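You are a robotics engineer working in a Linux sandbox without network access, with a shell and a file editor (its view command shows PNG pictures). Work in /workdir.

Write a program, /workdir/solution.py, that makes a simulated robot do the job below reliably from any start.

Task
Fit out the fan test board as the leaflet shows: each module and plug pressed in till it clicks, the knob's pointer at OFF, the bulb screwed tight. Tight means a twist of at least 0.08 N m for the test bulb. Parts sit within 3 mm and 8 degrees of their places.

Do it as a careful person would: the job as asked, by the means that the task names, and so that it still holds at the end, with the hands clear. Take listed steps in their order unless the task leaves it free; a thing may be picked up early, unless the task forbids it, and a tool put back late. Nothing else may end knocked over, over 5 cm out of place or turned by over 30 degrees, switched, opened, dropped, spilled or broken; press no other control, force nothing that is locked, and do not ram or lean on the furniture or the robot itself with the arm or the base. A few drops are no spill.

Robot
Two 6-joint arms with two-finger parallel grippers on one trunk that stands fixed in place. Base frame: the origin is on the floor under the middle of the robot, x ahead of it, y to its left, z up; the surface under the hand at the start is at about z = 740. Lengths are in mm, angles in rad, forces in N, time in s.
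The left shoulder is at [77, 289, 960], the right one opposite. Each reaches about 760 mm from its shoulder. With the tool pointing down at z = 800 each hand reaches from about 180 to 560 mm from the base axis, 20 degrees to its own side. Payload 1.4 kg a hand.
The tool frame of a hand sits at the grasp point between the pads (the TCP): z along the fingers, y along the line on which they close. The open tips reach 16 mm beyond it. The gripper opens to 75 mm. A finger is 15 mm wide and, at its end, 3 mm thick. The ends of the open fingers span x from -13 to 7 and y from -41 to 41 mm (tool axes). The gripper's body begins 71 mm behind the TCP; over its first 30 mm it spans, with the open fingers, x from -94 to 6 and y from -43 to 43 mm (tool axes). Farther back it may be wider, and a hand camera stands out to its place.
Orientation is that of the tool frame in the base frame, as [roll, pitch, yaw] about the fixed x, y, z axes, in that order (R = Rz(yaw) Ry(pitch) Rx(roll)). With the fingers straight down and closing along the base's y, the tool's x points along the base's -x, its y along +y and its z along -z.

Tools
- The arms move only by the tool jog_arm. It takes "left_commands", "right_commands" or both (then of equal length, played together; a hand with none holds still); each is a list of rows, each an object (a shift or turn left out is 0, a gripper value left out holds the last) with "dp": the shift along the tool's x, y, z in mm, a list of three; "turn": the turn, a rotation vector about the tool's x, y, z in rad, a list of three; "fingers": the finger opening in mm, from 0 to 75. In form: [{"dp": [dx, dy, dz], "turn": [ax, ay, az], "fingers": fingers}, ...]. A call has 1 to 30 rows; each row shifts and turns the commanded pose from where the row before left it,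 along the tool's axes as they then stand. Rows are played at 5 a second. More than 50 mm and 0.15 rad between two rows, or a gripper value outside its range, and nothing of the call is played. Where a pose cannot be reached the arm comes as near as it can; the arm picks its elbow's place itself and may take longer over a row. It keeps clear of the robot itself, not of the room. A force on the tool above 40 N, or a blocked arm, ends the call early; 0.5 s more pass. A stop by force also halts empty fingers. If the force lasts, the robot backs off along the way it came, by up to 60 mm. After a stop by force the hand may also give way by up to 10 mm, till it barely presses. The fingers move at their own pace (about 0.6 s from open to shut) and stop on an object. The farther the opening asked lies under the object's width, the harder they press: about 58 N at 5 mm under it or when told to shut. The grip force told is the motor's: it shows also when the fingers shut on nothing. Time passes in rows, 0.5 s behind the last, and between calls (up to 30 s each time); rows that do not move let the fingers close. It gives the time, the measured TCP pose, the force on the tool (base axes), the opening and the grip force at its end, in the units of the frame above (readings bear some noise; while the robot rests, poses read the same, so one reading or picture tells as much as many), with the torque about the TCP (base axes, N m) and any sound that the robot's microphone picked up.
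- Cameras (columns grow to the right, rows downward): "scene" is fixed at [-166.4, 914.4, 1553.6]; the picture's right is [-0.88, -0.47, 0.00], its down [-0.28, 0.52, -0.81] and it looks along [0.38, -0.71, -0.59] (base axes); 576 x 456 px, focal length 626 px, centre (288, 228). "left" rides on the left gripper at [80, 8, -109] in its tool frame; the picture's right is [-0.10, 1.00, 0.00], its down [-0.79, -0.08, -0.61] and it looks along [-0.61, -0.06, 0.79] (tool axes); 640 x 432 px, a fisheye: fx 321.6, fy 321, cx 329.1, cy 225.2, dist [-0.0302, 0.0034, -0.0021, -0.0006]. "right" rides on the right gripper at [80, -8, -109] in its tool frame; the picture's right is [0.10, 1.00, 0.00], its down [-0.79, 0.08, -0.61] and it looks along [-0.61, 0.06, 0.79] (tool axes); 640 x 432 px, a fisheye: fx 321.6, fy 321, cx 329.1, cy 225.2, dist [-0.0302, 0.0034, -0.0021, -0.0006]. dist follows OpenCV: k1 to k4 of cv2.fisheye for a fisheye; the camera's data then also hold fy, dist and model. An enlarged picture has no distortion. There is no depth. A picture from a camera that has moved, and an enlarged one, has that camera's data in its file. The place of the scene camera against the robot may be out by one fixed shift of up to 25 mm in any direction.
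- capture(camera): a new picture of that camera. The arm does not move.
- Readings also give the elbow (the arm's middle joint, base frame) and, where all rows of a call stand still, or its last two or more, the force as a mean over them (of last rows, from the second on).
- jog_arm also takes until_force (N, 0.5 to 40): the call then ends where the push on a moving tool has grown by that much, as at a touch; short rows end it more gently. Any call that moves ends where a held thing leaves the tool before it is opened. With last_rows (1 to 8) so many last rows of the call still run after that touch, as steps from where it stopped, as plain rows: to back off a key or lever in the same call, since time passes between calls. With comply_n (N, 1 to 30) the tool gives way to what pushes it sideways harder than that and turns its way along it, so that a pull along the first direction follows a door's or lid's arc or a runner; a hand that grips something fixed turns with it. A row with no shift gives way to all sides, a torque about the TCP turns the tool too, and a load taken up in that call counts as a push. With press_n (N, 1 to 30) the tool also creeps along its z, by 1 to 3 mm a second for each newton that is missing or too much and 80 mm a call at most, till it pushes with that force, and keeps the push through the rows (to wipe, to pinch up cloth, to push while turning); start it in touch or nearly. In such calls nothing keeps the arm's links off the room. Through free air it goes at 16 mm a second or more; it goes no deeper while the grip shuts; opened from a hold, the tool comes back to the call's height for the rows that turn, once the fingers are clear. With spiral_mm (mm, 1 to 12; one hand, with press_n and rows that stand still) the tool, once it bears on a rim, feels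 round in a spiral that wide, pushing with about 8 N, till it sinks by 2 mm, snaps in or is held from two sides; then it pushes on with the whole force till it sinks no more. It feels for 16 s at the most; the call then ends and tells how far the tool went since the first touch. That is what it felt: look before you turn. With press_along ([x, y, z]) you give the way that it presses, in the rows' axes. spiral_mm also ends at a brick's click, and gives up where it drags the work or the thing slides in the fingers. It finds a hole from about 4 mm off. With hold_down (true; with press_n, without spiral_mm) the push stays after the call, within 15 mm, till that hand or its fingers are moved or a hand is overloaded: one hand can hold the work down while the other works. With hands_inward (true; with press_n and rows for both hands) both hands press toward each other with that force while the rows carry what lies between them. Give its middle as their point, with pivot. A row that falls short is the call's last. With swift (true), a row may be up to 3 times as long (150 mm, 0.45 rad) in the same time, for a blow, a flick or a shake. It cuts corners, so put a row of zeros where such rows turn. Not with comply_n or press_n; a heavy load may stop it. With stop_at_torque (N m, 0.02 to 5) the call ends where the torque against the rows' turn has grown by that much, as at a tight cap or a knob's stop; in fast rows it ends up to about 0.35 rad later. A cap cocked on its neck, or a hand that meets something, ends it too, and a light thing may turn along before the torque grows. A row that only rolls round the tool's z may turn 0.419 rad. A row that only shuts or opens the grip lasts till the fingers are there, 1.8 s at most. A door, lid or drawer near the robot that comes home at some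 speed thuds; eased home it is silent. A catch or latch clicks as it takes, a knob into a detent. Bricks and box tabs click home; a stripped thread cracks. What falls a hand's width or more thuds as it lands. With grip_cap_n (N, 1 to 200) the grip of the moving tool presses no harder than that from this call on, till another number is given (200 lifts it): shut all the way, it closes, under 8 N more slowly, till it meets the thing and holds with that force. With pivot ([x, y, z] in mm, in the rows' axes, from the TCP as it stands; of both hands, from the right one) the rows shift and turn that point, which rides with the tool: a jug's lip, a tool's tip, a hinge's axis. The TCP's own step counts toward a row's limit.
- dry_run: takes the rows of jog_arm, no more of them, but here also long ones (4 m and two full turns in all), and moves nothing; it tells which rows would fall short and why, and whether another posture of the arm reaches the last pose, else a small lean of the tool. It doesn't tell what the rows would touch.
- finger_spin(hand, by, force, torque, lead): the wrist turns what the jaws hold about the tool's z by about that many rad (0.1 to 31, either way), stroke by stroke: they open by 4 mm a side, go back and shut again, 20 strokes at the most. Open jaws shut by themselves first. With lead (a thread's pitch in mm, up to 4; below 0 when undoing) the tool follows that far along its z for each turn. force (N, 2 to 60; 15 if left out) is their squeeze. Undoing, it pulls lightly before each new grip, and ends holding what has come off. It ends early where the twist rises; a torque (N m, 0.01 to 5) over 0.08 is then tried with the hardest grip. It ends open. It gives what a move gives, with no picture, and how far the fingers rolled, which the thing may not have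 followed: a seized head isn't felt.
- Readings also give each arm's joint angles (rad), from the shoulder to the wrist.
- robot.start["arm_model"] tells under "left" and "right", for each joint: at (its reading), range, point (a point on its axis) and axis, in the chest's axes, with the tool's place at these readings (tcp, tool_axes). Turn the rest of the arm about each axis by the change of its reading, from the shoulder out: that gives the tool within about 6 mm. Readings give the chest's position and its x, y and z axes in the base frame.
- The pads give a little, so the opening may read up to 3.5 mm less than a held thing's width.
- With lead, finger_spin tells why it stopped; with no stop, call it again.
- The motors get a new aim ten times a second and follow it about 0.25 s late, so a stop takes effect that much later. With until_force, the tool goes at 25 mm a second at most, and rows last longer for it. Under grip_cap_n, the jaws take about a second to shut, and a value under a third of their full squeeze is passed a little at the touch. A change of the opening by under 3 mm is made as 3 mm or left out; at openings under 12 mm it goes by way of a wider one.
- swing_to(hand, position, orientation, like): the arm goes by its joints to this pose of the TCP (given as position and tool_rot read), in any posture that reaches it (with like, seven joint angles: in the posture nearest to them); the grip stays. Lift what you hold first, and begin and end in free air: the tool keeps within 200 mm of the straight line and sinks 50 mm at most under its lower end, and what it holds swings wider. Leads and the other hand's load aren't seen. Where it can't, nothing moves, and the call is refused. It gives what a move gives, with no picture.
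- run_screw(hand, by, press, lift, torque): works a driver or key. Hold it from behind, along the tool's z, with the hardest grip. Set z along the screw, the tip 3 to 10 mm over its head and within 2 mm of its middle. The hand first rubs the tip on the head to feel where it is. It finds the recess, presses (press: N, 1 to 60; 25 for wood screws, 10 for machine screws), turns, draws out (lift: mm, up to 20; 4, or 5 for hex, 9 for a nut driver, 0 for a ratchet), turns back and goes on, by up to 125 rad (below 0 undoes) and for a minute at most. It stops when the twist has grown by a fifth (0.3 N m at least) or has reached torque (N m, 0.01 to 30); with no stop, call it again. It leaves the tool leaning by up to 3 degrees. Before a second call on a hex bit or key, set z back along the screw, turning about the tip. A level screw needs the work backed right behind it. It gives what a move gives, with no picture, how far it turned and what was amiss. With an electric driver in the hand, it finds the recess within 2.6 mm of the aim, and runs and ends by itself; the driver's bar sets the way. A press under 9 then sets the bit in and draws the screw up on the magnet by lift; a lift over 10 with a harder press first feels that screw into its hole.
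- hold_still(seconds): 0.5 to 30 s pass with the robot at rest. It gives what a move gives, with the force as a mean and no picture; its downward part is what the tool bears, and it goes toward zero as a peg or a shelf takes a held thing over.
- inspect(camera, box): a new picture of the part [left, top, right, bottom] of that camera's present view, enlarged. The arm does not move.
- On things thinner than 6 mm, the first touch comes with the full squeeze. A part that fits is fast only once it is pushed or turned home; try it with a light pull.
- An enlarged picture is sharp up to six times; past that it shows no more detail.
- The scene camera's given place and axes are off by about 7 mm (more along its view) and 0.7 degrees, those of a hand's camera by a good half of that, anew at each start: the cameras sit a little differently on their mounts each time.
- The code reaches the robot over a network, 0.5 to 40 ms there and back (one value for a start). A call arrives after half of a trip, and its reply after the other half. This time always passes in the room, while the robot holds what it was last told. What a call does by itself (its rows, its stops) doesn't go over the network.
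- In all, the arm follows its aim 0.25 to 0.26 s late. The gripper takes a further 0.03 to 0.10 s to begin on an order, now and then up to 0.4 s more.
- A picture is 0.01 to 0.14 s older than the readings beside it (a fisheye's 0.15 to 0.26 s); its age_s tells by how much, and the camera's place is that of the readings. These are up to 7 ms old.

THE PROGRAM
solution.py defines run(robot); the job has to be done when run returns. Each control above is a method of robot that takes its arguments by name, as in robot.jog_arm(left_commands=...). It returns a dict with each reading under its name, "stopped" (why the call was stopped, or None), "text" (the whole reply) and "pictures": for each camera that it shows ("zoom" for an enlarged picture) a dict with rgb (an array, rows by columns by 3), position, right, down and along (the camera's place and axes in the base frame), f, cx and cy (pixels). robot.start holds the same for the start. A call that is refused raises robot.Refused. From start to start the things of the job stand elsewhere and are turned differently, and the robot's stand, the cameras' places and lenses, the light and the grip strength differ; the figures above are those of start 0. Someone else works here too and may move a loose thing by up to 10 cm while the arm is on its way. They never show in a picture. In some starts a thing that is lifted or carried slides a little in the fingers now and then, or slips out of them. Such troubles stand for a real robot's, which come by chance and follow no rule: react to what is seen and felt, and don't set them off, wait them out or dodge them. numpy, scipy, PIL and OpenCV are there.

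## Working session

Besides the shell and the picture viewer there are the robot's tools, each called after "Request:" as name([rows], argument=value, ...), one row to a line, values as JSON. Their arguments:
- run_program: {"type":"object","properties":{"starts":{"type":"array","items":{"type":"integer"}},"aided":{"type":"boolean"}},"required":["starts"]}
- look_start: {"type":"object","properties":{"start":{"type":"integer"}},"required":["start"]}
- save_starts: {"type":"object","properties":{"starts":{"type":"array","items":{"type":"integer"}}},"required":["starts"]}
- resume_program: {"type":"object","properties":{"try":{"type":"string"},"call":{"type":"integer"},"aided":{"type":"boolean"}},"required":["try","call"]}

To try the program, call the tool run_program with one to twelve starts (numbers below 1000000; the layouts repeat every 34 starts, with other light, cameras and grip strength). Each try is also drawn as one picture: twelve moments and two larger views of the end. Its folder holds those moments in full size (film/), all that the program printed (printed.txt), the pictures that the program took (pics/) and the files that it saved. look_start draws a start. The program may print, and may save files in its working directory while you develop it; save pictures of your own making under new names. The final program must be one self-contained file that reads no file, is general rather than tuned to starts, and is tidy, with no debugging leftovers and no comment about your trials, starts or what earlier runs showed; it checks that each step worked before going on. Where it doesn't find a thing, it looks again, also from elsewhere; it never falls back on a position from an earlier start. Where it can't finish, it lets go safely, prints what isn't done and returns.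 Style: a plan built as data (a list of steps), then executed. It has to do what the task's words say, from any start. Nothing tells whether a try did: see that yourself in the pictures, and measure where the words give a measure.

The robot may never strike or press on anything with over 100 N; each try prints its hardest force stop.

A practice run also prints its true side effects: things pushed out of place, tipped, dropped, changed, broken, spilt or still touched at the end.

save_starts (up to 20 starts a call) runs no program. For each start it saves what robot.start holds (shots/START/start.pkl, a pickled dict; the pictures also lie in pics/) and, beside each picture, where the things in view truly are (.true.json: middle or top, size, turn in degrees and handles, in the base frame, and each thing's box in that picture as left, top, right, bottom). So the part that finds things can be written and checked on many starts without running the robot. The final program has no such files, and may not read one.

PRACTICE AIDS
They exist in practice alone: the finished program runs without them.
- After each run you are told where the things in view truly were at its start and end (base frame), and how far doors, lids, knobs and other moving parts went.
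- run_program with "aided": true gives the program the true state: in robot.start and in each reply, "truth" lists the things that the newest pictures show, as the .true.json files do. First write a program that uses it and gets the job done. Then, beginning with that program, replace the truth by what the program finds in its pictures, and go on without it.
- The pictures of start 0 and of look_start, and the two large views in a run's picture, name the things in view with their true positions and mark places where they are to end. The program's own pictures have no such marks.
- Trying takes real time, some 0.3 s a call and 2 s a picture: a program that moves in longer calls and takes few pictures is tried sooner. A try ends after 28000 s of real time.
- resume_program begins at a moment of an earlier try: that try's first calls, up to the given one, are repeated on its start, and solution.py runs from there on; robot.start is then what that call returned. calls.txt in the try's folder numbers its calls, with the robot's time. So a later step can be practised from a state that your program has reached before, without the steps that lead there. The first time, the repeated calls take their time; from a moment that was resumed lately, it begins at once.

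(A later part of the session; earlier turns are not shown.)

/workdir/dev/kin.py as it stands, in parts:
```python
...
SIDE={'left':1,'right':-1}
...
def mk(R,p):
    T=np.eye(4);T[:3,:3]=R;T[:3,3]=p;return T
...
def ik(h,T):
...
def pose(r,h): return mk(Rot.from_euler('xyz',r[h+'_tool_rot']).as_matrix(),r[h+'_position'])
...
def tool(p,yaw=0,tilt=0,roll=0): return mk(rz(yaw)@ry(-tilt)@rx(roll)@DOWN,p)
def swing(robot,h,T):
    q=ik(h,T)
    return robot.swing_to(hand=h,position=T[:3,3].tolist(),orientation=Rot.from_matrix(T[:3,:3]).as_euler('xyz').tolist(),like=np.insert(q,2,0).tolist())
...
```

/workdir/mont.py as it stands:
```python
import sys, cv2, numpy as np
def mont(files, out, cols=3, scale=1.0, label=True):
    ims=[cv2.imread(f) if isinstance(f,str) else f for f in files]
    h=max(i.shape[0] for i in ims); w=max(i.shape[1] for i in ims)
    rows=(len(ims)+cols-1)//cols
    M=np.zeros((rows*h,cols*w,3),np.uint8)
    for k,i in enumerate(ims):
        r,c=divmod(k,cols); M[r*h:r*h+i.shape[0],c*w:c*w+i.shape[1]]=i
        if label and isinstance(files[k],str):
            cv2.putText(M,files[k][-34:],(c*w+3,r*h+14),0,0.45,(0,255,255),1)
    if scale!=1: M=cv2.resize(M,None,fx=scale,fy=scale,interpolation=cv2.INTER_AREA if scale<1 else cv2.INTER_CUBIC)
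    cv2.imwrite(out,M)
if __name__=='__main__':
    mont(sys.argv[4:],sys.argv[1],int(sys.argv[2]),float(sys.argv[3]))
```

```bash
cd /workdir; ls runs; d=$(ls -d runs/* | tail -1); cat $d/printed.txt; ls $d/pics
```

```text
002_start0
003_start0
/workdir/runs/003_start0 2
swing wall 0.7 t 0.9 None [] (array([-5.1,  0.9,  5.5]), array([0.3 , 1.09, 1.92])) [1.5, -1.0, 0.9]
time_s: 0.9
left_position: [374.9, 150.9, 905.5]
left_tool_rot: [3.136, -0.019, -3.108]
left_wrist_force: [1.5, -1.0, 0.9]
left_torque: [0.0, 0.11, 0.06]
left_grip_width: 74.9
left_finger_force: 0.1
left_joint angles: [0.389, 0.494, 0.0, 1.506, 1.161, 1.567, 0.422]
left_elbow: [194.1, 245.1, 1193.0]
right_position: [306.5, -129.2, 991.2]
right_tool_rot: [3.119, 0.005, -3.126]
right_wrist_force: [0.1, 0.5, 0.7]
right_torque: [-0.03, 0.01, 0.0]
right_grip_width: 74.9
right_finger_force: 0.1
right_joint angles: [0.525, 0.237, 0.0, 1.515, 1.375, 1.553, 0.51]
right_elbow: [131.1, -259.0, 1217.0]
chest position: [-0.1, 0.1, 960.1]
chest axes: [[1.0, 0.0, 0.0], [0.0, 1.0, 0.0], [0.0, 0.0, 1.0]]
zero wall 0.7 t 1.8 None [] (array([-1.5,  0.4,  4.8]), array([-0.09,  0.29,  1.01])) [-0.2, 0.4, 1.5]
time_s: 1.8
left_position: [378.5, 150.4, 904.8]
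left_tool_rot: [-3.14, -0.005, -3.124]
left_wrist_force: [-0.2, 0.4, 1.5]
left_mean force: [1.01, -0.76, 1.38]
left_torque: [0.04, 0.09, 0.07]
left_grip_width: 74.9
left_finger_force: 0.1
left_joint angles: [0.387, 0.494, 0.0, 1.508, 1.145, 1.567, 0.405]
left_elbow: [194.1, 245.1, 1193.0]
right_position: [306.6, -129.2, 991.2]
right_tool_rot: [3.119, 0.005, -3.126]
right_wrist_force: [0.1, -0.9, -0.9]
right_mean force: [0.0, 0.0, -0.28]
right_torque: [0.03, 0.01, 0.01]
right_grip_width: 74.9
right_finger_force: 0.0
right_joint angles: [0.525, 0.237, 0.0, 1.515, 1.375, 1.553, 0.51]
right_elbow: [131.1, -259.0, 1217.0]
left joints allow a turn about the tool's z of: [2.443, -1.571]
chest position: [-0.1, -0.0, 960.1]
chest axes: [[1.0, 0.0, 0.0], [0.0, 1.0, 0.0], [0.0, 0.0, 1.0]]
z wall 0.7 t 2.6 None [] (array([ 0.1, -0.1, 10.1]), array([-0.38, -0.17,  0.89])) [1.1, -0.6, 2.5]
z wall 0.7 t 3.3 None [] (array([ 0.4, -0.3, 12.1]), array([-0.49, -0.52,  0.89])) [0.5, -0.4, 1.9]
z wall 0.7 t 4.1 None [] (array([ 0.6, -0.1, 11.1]), array([-0.37, -0.4 ,  0.89])) [0.2, 0.5, 2.3]
-z wall 0.6 t 4.8 None [] (array([ 1.5, -0.8,  1.3]), array([-0.49, -0.63,  0.89])) [-2.5, 0.7, -0.4]
-z wall 0.6 t 5.6 None [] (array([-1.2,  0.6, -5.9]), array([-0.21,  0.17,  0.89])) [-3.7, 0.4, -1.9]
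-z wall 1.3 t 6.3 None [] (array([-1.1,  0.4, -8.9]), array([-0.1 ,  0.51,  0.89])) [-2.8, 1.3, -2.9]
y wall 0.6 t 7.1 None [] (array([-2.5,  0.2, -8.3]), array([0.08, 0.8 , 0.89])) [-3.7, 0.6, -2.8]
y wall 0.6 t 7.8 None [] (array([-2.1, -0.3, -8.3]), array([0.09, 0.75, 0.78])) [-0.6, -0.2, -2.3]
y wall 0.6 t 8.6 None [] (array([-1.5, -0.8, -8.2]), array([0.03, 0.75, 0.78])) [-0.7, 0.9, -1.9]
y wall 0.5 t 9.3 None [] (array([-1.3, -1.4, -8.1]), array([0.03, 0.69, 0.72])) [0.9, 0.2, -2.5]
y wall 0.6 t 10.1 None [] (array([-1.2, -2.3, -8. ]), array([0.03, 0.69, 0.61])) [-0.2, -0.2, -2.2]
-y wall 0.6 t 10.8 None [] (array([-1.1, -1.3, -8. ]), array([0.03, 0.69, 0.61])) [-1.3, -0.4, -1.0]
-y wall 1.2 t 11.5 None [] (array([-1.1, -0.4, -7.9]), array([0.03, 0.69, 0.61])) [-1.7, 0.3, -2.5]
-y wall 0.7 t 12.3 None [] (array([-1.4,  0. , -7.8]), array([-0.04,  0.69,  0.49])) [-2.3, 0.8, -1.4]
-y wall 0.6 t 13.0 None [] (array([-1.4,  0.7, -7.7]), array([-0.04,  0.69,  0.49])) [-2.0, 0.4, -2.5]
-y wall 0.6 t 13.8 None [] (array([-1.6,  1.2, -7.6]), array([-0.04,  0.57,  0.38])) [-1.8, 0.7, -1.6]
x wall 0.6 t 14.5 None [] (array([-0.6,  1. , -7.5]), array([-0.04,  0.57,  0.38])) [-0.4, 0.8, -1.3]
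x wall 0.6 t 15.3 None [] (array([ 0.5,  1. , -7.4]), array([-0.04,  0.57,  0.38])) [-0.6, -0.1, -2.5]
x wall 0.6 t 16.0 None [] (array([ 1.5,  0.9, -7.4]), array([0.02, 0.52, 0.38])) [2.4, -1.0, -1.2]
x wall 1.3 t 16.8 None [] (array([ 2.5,  0.7, -7.3]), array([0.03, 0.52, 0.26])) [1.7, 0.6, -0.5]
x wall 0.6 t 17.5 None [] (array([ 3.5,  0.7, -7.3]), array([-0.09,  0.52,  0.26])) [3.8, -1.6, -1.0]
-x wall 0.6 t 18.3 None [] (array([ 2.4,  0.7, -7.2]), array([-0.09,  0.52,  0.26])) [3.9, -0.6, -0.5]
-x wall 0.6 t 19.0 None [] (array([ 1.3,  0.7, -7.2]), array([0.03, 0.52, 0.26])) [2.2, -0.2, -1.4]
-x wall 0.6 t 19.8 None [] (array([ 0.4,  0.7, -7.2]), array([0.03, 0.52, 0.26])) [0.7, -0.6, -1.6]
-x wall 0.6 t 20.5 None [] (array([-0.6,  0.7, -7.1]), array([0.03, 0.52, 0.26])) [-0.9, 0.5, -1.7]
-x wall 0.6 t 21.2 None [] (array([-1.5,  0.9, -7.1]), array([-0.03,  0.63,  0.44])) [-3.3, 0.5, -1.5]
hold wall 2.4 t 23.8 None [] (array([-1.4,  0.7, -6.8]), array([-0.03,  0.52,  0.44])) [-2.0, 1.5, -1.3]
taken dict_keys(['stopped', 'text', 'taken', 'pictures']) 1.8582301139831543
{'left': {'position': array([ 299.3,  158.8, 1002.9]), 'right': array([ 0.09,  1.  , -0.  ]), 'down': array([ 0.79, -0.07,  0.61]), 'along': array([ 0.6 , -0.06, -0.8 ]), 'f': 321.6, 'cx': 329.1, 'cy': 225.2, 'fy': 321.0, 'dist': array([-0.03,  0.  , -0.  , -0.  ]), 'model': 'fisheye', 'age_s': 0.169, 'rgb': (432, 640, 3)}} 8.106231689453125e-06
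0.46 times; it has an f, cx and cy of its own 1.5495214462280273
{'zoom': {'position': array([ 299.3,  158.8, 1002.9]), 'right': array([ 0.09,  1.  , -0.  ]), 'down': array([ 0.79, -0.07,  0.61]), 'along': array([ 0.6 , -0.06, -0.8 ]), 'f': 149.2, 'cx': 319.8, 'cy': 319.8, 'age_s': 0.176, 'rgb': (640, 640, 3)}}
1.71 times; it has an f, cx and cy of its own 1.483191728591919
{'zoom': {'position': array([ 299.3,  158.8, 1003. ]), 'right': array([ 0.09,  1.  , -0.  ]), 'down': array([ 0.79, -0.07,  0.61]), 'along': array([ 0.6 , -0.06, -0.8 ]), 'f': 550.3, 'cx': 342.1, 'cy': 340.2, 'age_s': 0.17, 'rgb': (640, 640, 3)}}
0.94 times; it has an f, cx and cy of its own 1.5452110767364502
{'zoom': {'position': array([ 299.3,  158.8, 1003. ]), 'right': array([ 0.09,  1.  , -0.  ]), 'down': array([ 0.79, -0.07,  0.61]), 'along': array([ 0.6 , -0.06, -0.8 ]), 'f': 302.4, 'cx': 648.4, 'cy': 648.4, 'age_s': 0.163, 'rgb': (640, 640, 3)}}
6.21 times; it has an f, cx and cy of its own 1.4416279792785645
{'zoom': {'position': array([ 299.3,  158.8, 1003. ]), 'right': array([ 0.09,  1.  , -0.  ]), 'down': array([ 0.79, -0.07,  0.61]), 'along': array([ 0.6 , -0.06, -0.8 ]), 'f': 1997.9, 'cx': 314.0, 'cy': 482.8, 'age_s': 0.17, 'rgb': (640, 640, 3)}}
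1.84 times; it has an f, cx and cy of its own 1.3845186233520508
{'zoom': {'position': array([ 299.3,  158.8, 1003. ]), 'right': array([ 0.09,  1.  , -0.  ]), 'down': array([ 0.79, -0.07,  0.61]), 'along': array([ 0.6 , -0.06, -0.8 ]), 'f': 590.9, 'cx': 317.2, 'cy': 643.5, 'age_s': 0.187, 'rgb': (640, 640, 3)}}
shut wall 0.9 t 25.2 None [] (array([-1.5,  0.7, -6.6]), array([-0.02,  0.46,  0.32])) [-0.7, -0.1, -1.1]
{'stopped': None, 'text': 'left hand would fall short: row 1 (row 1: joint 4 at its end (1 is at the shoulder); short by 388.0 mm and 0.0 rad; no clear posture reaches the last pose from here)', 'left hand would fall short': 'row 1 (row 1: joint 4 at its end (1 is at the shoulder); short by 388.0 mm and 0.0 rad; no clear posture reaches the last pose from here)', 'pictures': {}}
000_left.json
000_left.png
000_right.json
000_right.png
000_scene.json
000_scene.png
034_left.json
034_left.png
035_zoom.json
035_zoom.png
036_zoom.json
036_zoom.png
037_zoom.json
037_zoom.png
038_zoom.json
038_zoom.png
039_zoom.json
039_zoom.png
041_left.json
041_left.png
```

```bash
cd /workdir; d=runs/003_start0/pics; python3 mont.py tmp/m.png 3 1 $d/034_left.png $d/041_left.png $d/036_zoom.png $d/037_zoom.png $d/038_zoom.png $d/039_zoom.png
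```

```text
(no output)
```

View /workdir/tmp/m.png

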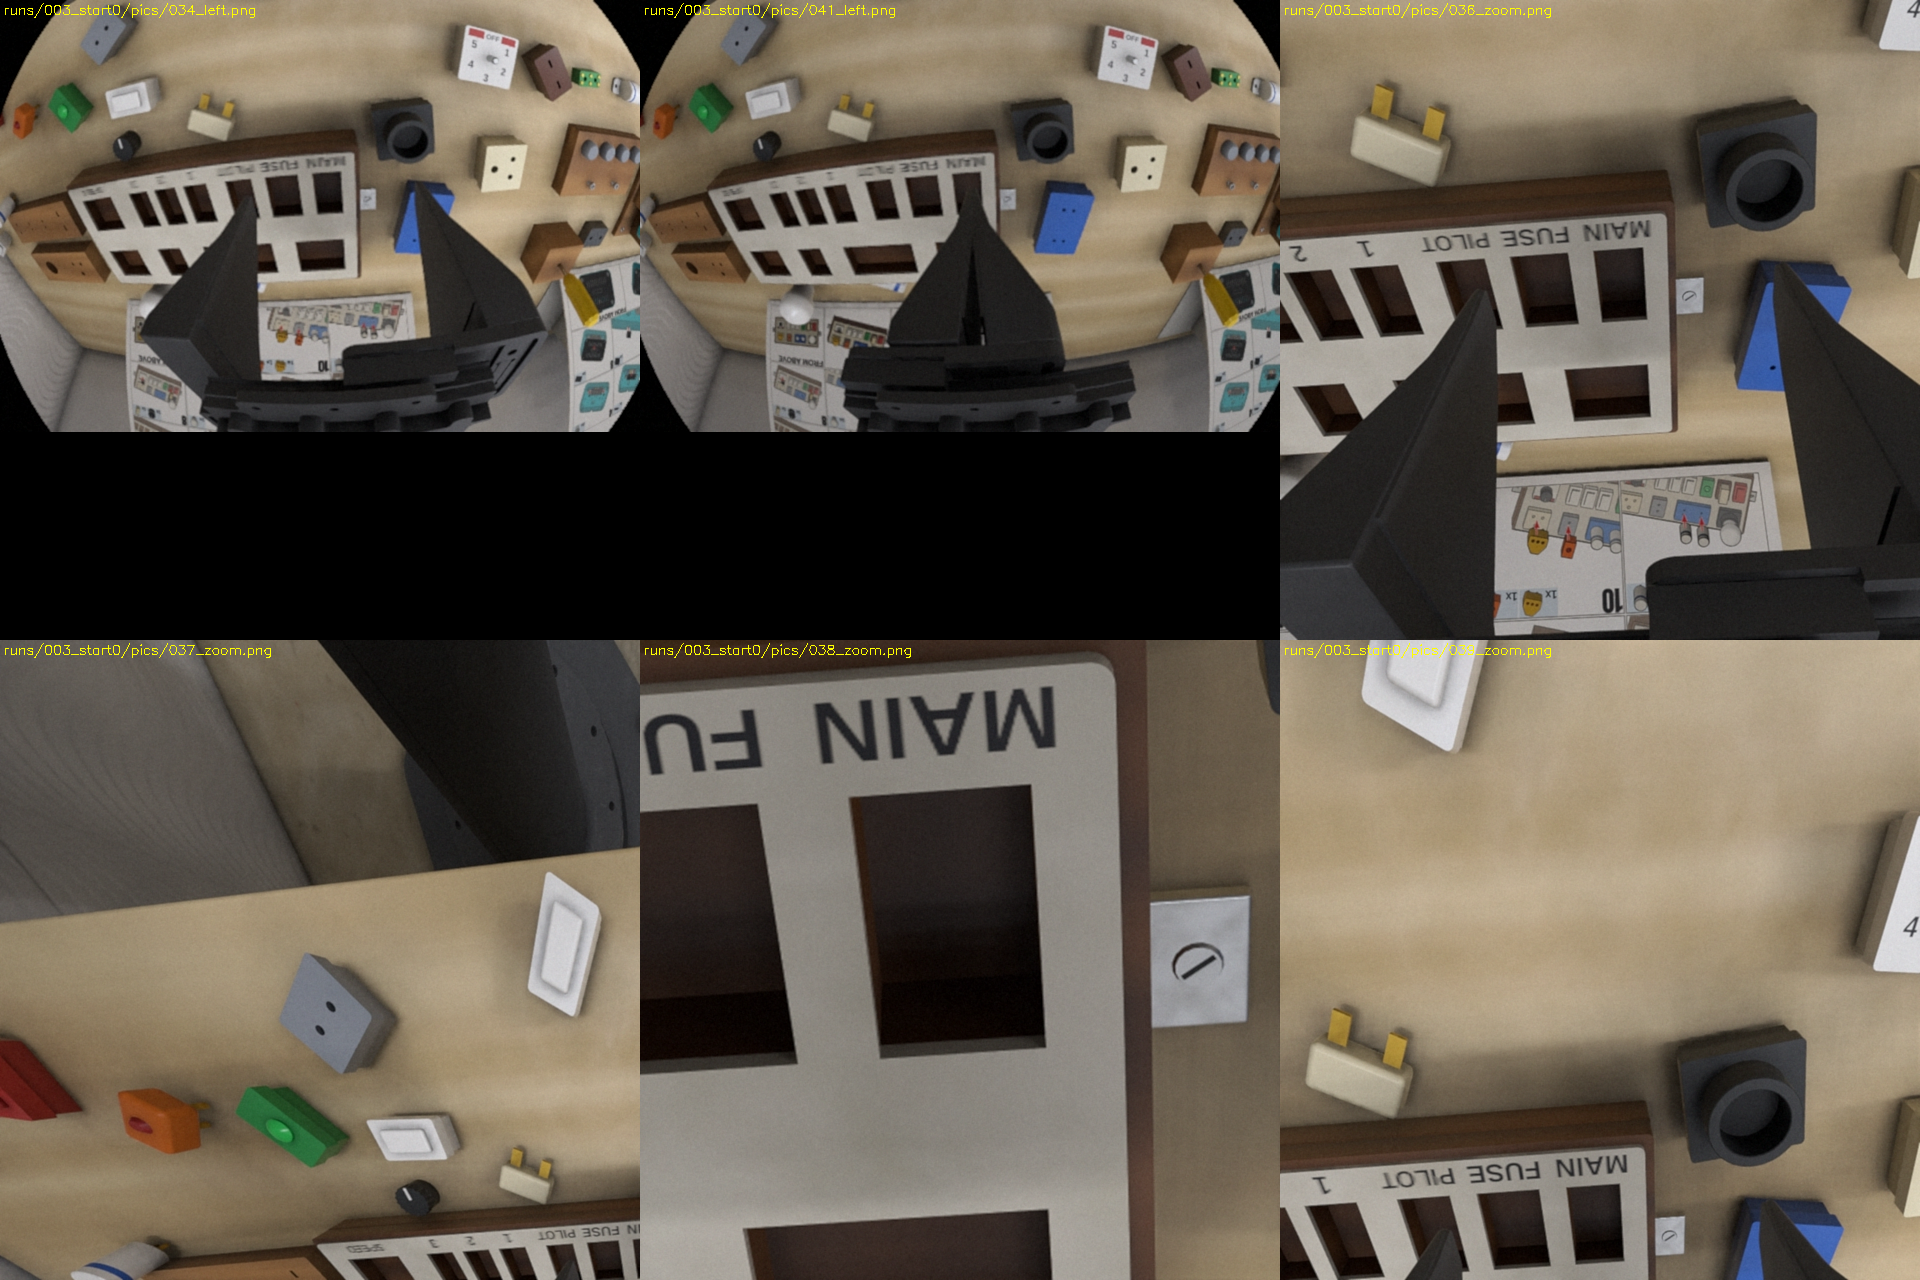

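```bash
cd /workdir; cat >> dev/kin.py <<'EOF'
def cam_mount(h):
    s=SIDE[h]
    al=np.array([-0.61,-0.06*s,0.79]);ri=np.array([-0.1*s,1,0]);al/=np.linalg.norm(al);ri-=al*(ri@al);ri/=np.linalg.norm(ri)
    return mk(np.c_[ri,np.cross(al,ri),al],[80,8*s,-109])
def campose(p): return mk(Rot.from_matrix(np.c_[p['right'],p['down'],p['along']]).as_matrix(),p['position'])
FD=[-0.0302,0.0034,-0.0021,-0.0006]
def fish(n):
    n=np.atleast_2d(n);r=np.hypot(n[:,0],n[:,1])+1e-9;t=np.arctan(r)
    d=t*(1+FD[0]*t**2+FD[1]*t**4+FD[2]*t**6+FD[3]*t**8)/r
    return n*d[:,None]*[321.6,321.]+[329.1,225.2]
def zoombox(C,pts):
    c=(np.atleast_2d(pts)-C[:3,3])@C[:3,:3];n=c[:,:2]/np.maximum(c[:,2:],1)
    u=fish(n);lo=np.clip(u.min(0),0,[630,422]);hi=np.clip(u.max(0),lo+10,[640,432])
    return [int(lo[0]),int(lo[1]),int(hi[0]),int(hi[1])]
def cube(c,r): return np.array(c)+np.array([[a,b,d] for a in(-1,1) for b in(-1,1) for d in(-1,1)])*r
EOF
cat > dev/e2.py <<'EOF'
def run(robot):
    log=[]
    rng=np.random.default_rng(0)
    robot.jog_arm(left_commands=[{'fingers':0}],right_commands=[{'fingers':0}])
    park={h:tool([250,380*SIDE[h],1000],0,0) for h in SIDE}
    B=np.array([500,0,775.])
    for h,o in [('left','right'),('right','left')]:
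        s=SIDE[h]
        swing(robot,o,park[o])
        n=0
        while n<24:
            T=tool([rng.uniform(220,520),s*rng.uniform(-80,300),rng.uniform(900,1020)],rng.uniform(-1.6,1.6),rng.uniform(-0.8,0.5),rng.uniform(-0.4,0.4))
            if ik(h,T) is None: continue
            C=T@cam_mount(h);c=(B-C[:3,3])@C[:3,:3]
            if not(abs(c[0]/c[2])<0.4 and -0.45<c[1]/c[2]<0.0 and c[2]>0) or C[2,3]<930: continue
            try: swing(robot,h,T)
            except robot.Refused as e: print(e);continue
            r=robot.hold_still(seconds=0.8)
            C=pose(r,h)@cam_mount(h)
            z=robot.inspect(camera=h,box=zoombox(C,cube(B,[80,150,0])))
            r['pic']=z['pictures']['zoom'];r['h']=h;r['cmd']=T;log.append(r);n+=1
        if h=='left':
            r=swing(robot,h,tool([430,60,900],0,0.6));r=robot.hold_still(seconds=0.8)
            robot.capture(camera=h)
            for x in range(120,520,100):
                for y in range(20,260,80):
                    robot.inspect(camera=h,box=[x,y,x+110,y+110]) if robot.start['left_position'][0]==318.1 else 0
    pickle.dump(log,open('log.pkl','wb'))
EOF
cat dev/kin.py dev/e2.py > solution.py
```

```text
(no output)
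```

Request:
run_program(starts=[0,2,5])

```text
start 0: the program ran to its end; ended at 135 s after 162 calls; force stops 0; side effects: none; picture: runs/004_start0/film.png
truly, at the start (base frame, mm): bulb holder middle [396.0, 208.0, 763.0], turned 97.0 degrees; capacitor socket middle [493.0, 232.0, 753.0], turned -9.0 degrees; two-pin socket middle [273.0, -26.0, 753.0], turned 34.0 degrees; three-pin socket middle [431.0, 306.0, 753.0], turned -176.0 degrees; main switch middle [283.0, -263.0, 755.0], turned 77.0 degrees; fuse base middle [336.0, 344.0, 753.0], turned 127.0 degrees; pilot lamp middle [325.0, -97.0, 756.0], turned 121.0 degrees; rocker switch middle [257.0, 113.0, 755.0], turned -120.0 degrees; rocker switch middle [338.0, -16.0, 755.0], turned -3.0 degrees; rocker switch middle [488.0, -434.0, 755.0], turned -154.0 degrees; fan regulator middle [331.0, 275.0, 759.0], turned 83.0 degrees; test bulb middle [576.0, -79.0, 776.0], turned 157.0 degrees; fuse carrier middle [373.0, 53.0, 749.0], turned 16.0 degrees; regulator knob middle [384.0, -45.0, 749.0], turned 88.0 degrees; test capacitor middle [566.0, 36.0, 752.0], turned -28.0 degrees; test capacitor middle [416.0, -320.0, 766.0], turned 1.0 degrees
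truly, at the end (base frame, mm): bulb holder middle [396.0, 208.0, 763.0], turned 97.0 degrees; capacitor socket middle [493.0, 232.0, 753.0], turned -9.0 degrees; two-pin socket middle [273.0, -26.0, 753.0], turned 34.0 degrees; three-pin socket middle [431.0, 306.0, 753.0], turned -176.0 degrees; main switch middle [283.0, -263.0, 755.0], turned 77.0 degrees; fuse base middle [336.0, 344.0, 753.0], turned 127.0 degrees; pilot lamp middle [325.0, -97.0, 756.0], turned 121.0 degrees; rocker switch middle [257.0, 113.0, 755.0], turned -120.0 degrees; rocker switch middle [338.0, -16.0, 755.0], turned -3.0 degrees; rocker switch middle [488.0, -434.0, 755.0], turned -154.0 degrees; fan regulator middle [331.0, 275.0, 759.0], turned 83.0 degrees; test bulb middle [576.0, -79.0, 776.0], turned 157.0 degrees; fuse carrier middle [373.0, 53.0, 749.0], turned 16.0 degrees; regulator knob middle [384.0, -45.0, 749.0], turned 88.0 degrees; test capacitor middle [566.0, 36.0, 752.0], turned -28.0 degrees; test capacitor middle [416.0, -320.0, 766.0], turned 1.0 degrees

start 2: the program ran to its end; ended at 131 s after 150 calls; force stops 0; side effects: none; picture: runs/004_start2/film.png
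truly, at the start (base frame, mm): bulb holder middle [466.0, 267.0, 763.0], turned -1.0 degrees; capacitor socket middle [264.0, 295.0, 753.0], turned -105.0 degrees; two-pin socket middle [271.0, -91.0, 753.0], turned -121.0 degrees; three-pin socket middle [306.0, 129.0, 753.0], turned 26.0 degrees; main switch middle [234.0, 143.0, 755.0], turned -45.0 degrees; fuse base middle [336.0, -23.0, 753.0], turned 0.0 degrees; pilot lamp middle [275.0, -21.0, 756.0], turned 125.0 degrees; rocker switch middle [306.0, -218.0, 755.0], turned 160.0 degrees; rocker switch middle [525.0, -41.0, 755.0], turned 11.0 degrees; rocker switch middle [270.0, 46.0, 755.0], turned 52.0 degrees; fan regulator middle [340.0, 222.0, 759.0], turned -62.0 degrees; test bulb middle [466.0, -287.0, 782.0], turned -99.0 degrees; fuse carrier middle [589.0, -273.0, 749.0], turned -35.0 degrees; regulator knob middle [365.0, -418.0, 749.0], turned 21.0 degrees; test capacitor middle [271.0, -161.0, 752.0], turned 29.0 degrees; test capacitor middle [422.0, -359.0, 752.0], turned 113.0 degrees
truly, at the end (base frame, mm): bulb holder middle [466.0, 267.0, 763.0], turned -1.0 degrees; capacitor socket middle [264.0, 295.0, 753.0], turned -105.0 degrees; two-pin socket middle [271.0, -91.0, 753.0], turned -121.0 degrees; three-pin socket middle [306.0, 129.0, 753.0], turned 26.0 degrees; main switch middle [234.0, 143.0, 755.0], turned -45.0 degrees; fuse base middle [336.0, -23.0, 753.0], turned 0.0 degrees; pilot lamp middle [275.0, -21.0, 756.0], turned 125.0 degrees; rocker switch middle [306.0, -218.0, 755.0], turned 160.0 degrees; rocker switch middle [525.0, -41.0, 755.0], turned 11.0 degrees; rocker switch middle [270.0, 46.0, 755.0], turned 52.0 degrees; fan regulator middle [340.0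, 222.0, 759.0], turned -62.0 degrees; test bulb middle [466.0, -287.0, 782.0], turned -99.0 degrees; fuse carrier middle [589.0, -273.0, 749.0], turned -35.0 degrees; test capacitor middle [271.0, -161.0, 752.0], turned 29.0 degrees; test capacitor middle [422.0, -359.0, 752.0], turned 113.0 degrees; neon tester middle [288.0, -357.0, 760.0], turned -137.0 degrees

start 5: the program ran to its end; ended at 129 s after 150 calls; force stops 0; side effects: none; picture: runs/004_start5/film.png
truly, at the start (base frame, mm): bulb holder middle [599.0, 363.0, 763.0], turned 89.0 degrees; capacitor socket middle [511.0, 313.0, 753.0], turned 151.0 degrees; two-pin socket middle [296.0, -181.0, 753.0], turned 17.0 degrees; three-pin socket middle [263.0, 228.0, 753.0], turned -118.0 degrees; main switch middle [312.0, -18.0, 755.0], turned -44.0 degrees; fuse base middle [333.0, -118.0, 753.0], turned 75.0 degrees; pilot lamp middle [309.0, 95.0, 756.0], turned -117.0 degrees; rocker switch middle [318.0, 159.0, 755.0], turned 78.0 degrees; rocker switch middle [383.0, -43.0, 755.0], turned 4.0 degrees; rocker switch middle [239.0, 127.0, 755.0], turned -169.0 degrees; fan regulator middle [367.0, 316.0, 759.0], turned 52.0 degrees; test bulb middle [615.0, -211.0, 759.0], turned 84.0 degrees; fuse carrier middle [293.0, -258.0, 749.0], turned 116.0 degrees; regulator knob middle [269.0, -329.0, 749.0], turned 123.0 degrees; test capacitor middle [447.0, -350.0, 752.0], turned -77.0 degrees; test capacitor middle [249.0, -42.0, 752.0], turned -34.0 degrees
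truly, at the end (base frame, mm): bulb holder middle [599.0, 363.0, 763.0], turned 89.0 degrees; capacitor socket middle [511.0, 313.0, 753.0], turned 151.0 degrees; two-pin socket middle [296.0, -181.0, 753.0], turned 17.0 degrees; three-pin socket middle [263.0, 228.0, 753.0], turned -118.0 degrees; main switch middle [312.0, -18.0, 755.0], turned -44.0 degrees; fuse base middle [333.0, -118.0, 753.0], turned 75.0 degrees; pilot lamp middle [309.0, 95.0, 756.0], turned -117.0 degrees; rocker switch middle [318.0, 159.0, 755.0], turned 78.0 degrees; rocker switch middle [383.0, -43.0, 755.0], turned 4.0 degrees; rocker switch middle [239.0, 127.0, 755.0], turned -169.0 degrees; fan regulator middle [367.0, 316.0, 759.0], turned 52.0 degrees; test bulb middle [615.0, -211.0, 759.0], turned 84.0 degrees; fuse carrier middle [293.0, -258.0, 749.0], turned 116.0 degrees; regulator knob middle [269.0, -329.0, 749.0], turned 123.0 degrees; test capacitor middle [447.0, -350.0, 752.0], turned -77.0 degrees; test capacitor middle [249.0, -42.0, 752.0], turned -34.0 degrees
```

```bash
cd /workdir; ls -l --time-style=full-iso runs/*/{calls.txt,solution.py,log.pkl}
```

```text
-rw-r--r-- 1 agent agent       96 1970-01-01 00:00:00.000000000 +0000 runs/002_start0/calls.txt
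-rw-r--r-- 1 agent agent      506 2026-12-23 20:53:06.427736565 +0000 runs/002_start0/solution.py
-rw-r--r-- 1 agent agent      667 1970-01-01 00:00:00.000000000 +0000 runs/003_start0/calls.txt
-rw-r--r-- 1 agent agent     4266 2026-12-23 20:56:59.940834376 +0000 runs/003_start0/solution.py
-rw-r--r-- 1 agent agent     3198 1970-01-01 00:00:00.000000000 +0000 runs/004_start0/calls.txt
-rw-r--r-- 1 agent agent 59096997 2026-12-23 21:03:08.582902783 +0000 runs/004_start0/log.pkl
-rw-r--r-- 1 agent agent     4599 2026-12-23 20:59:09.898622259 +0000 runs/004_start0/solution.py
-rw-r--r-- 1 agent agent     2965 1970-01-01 00:00:00.000000000 +0000 runs/004_start2/calls.txt
-rw-r--r-- 1 agent agent 59096900 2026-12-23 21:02:48.358901930 +0000 runs/004_start2/log.pkl
-rw-r--r-- 1 agent agent     4599 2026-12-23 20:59:08.903455088 +0000 runs/004_start2/solution.py
-rw-r--r-- 1 agent agent     2964 1970-01-01 00:00:00.000000000 +0000 runs/004_start5/calls.txt
-rw-r--r-- 1 agent agent 59096967 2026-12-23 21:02:46.382901847 +0000 runs/004_start5/log.pkl
-rw-r--r-- 1 agent agent     4599 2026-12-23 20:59:08.795352050 +0000 runs/004_start5/solution.py
```

```bash
cd /workdir; df -h . | tail -1; d=runs/004_start0/pics; ls $d | grep png | sed -n 26,42p | tr '\n' ' '; python3 - <<'EOF'
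import cv2,glob,json,numpy as np
d='/workdir/runs/004_start0/pics/'
fs=sorted(glob.glob(d+'*.png'))
i=[k for k,f in enumerate(fs) if f.endswith('_left.png')][1]
# mosaic
F=1500;M=np.zeros((1900,2400,3),np.uint8)
for f in fs[i+1:i+13]:
    j=json.load(open(f[:-3]+'json'));im=cv2.imread(f);s=F/j['f']
    A=np.array([[s,0,1200-s*j['cx']],[0,s,1200-s*j['cy']]])
    w=cv2.warpAffine(im,A,(2400,1900),flags=cv2.INTER_CUBIC);m=cv2.warpAffine(np.ones((640,640),np.uint8),A,(2400,1900))
    m=cv2.erode(m,np.ones((5,5)))
    M[m>0]=w[m>0]
cv2.imwrite('/workdir/tmp/m.png',M[::-1,::-1])
EOF
```

```text
/dev/vda        252G  1.7G   80G   3% /
082_zoom.png 086_zoom.png 089_left.png 090_zoom.png 091_zoom.png 092_zoom.png 093_zoom.png 094_zoom.png 095_zoom.png 096_zoom.png 097_zoom.png 098_zoom.png 099_zoom.png 100_zoom.png 101_zoom.png 106_zoom.png 109_zoom.png 
```

View /workdir/tmp/m.png

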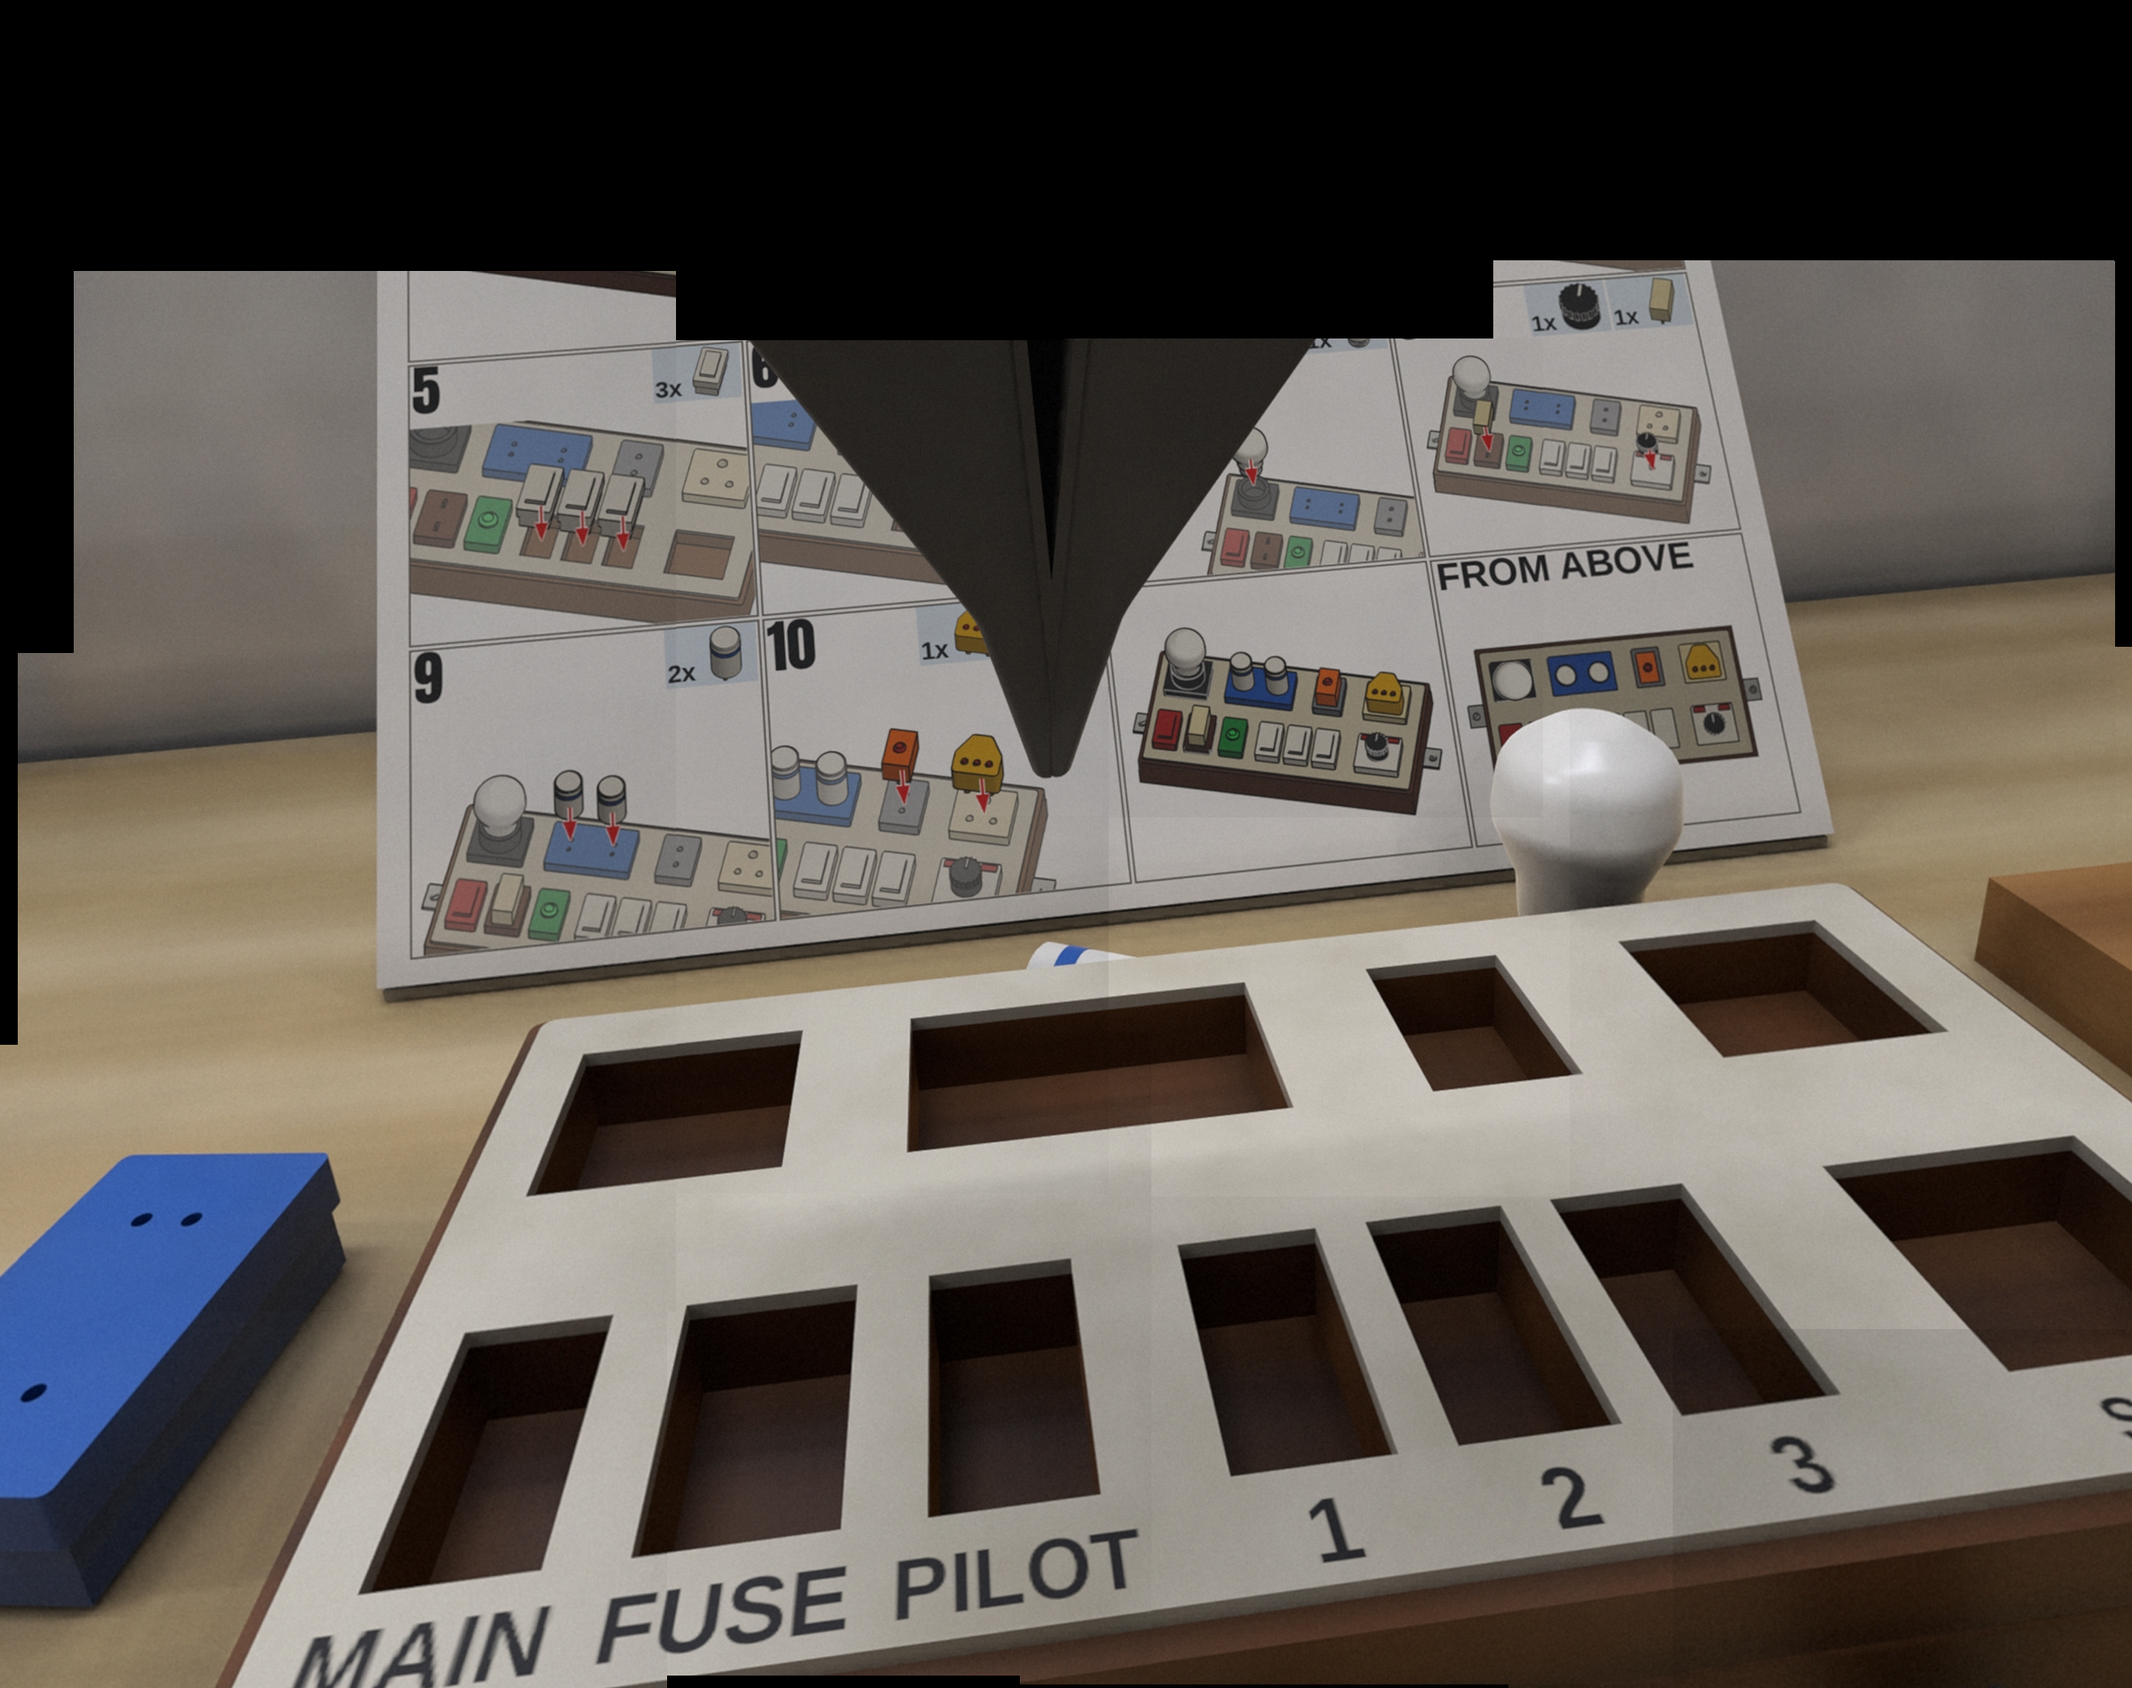

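```bash
cd /workdir; python3 - <<'EOF'
import pickle,cv2,numpy as np
from mont import mont
L=pickle.load(open('runs/004_start0/log.pkl','rb'))
mont([l['pic']['rgb'][:,:,::-1] for l in L[::4]],'tmp/m.png',4,0.6)
print([l['pic']['f'] for l in L])
EOF
```

```text
[679.9, 433.8, 481.9, 388.9, 793.2, 955.0, 520.3, 401.6, 907.2, 654.7, 878.3, 557.6, 541.8, 751.6, 628.9, 493.9, 599.9, 604.2, 594.1, 562.2, 799.8, 630.8, 523.0, 1019.6, 575.7, 961.4, 603.7, 1158.1, 743.8, 427.7, 693.0, 1125.3, 620.4, 599.1, 723.1, 1068.2, 389.4, 463.7, 1088.5, 585.9, 1131.5, 674.1, 522.1, 791.9, 807.1, 696.1, 547.6, 575.1]
```

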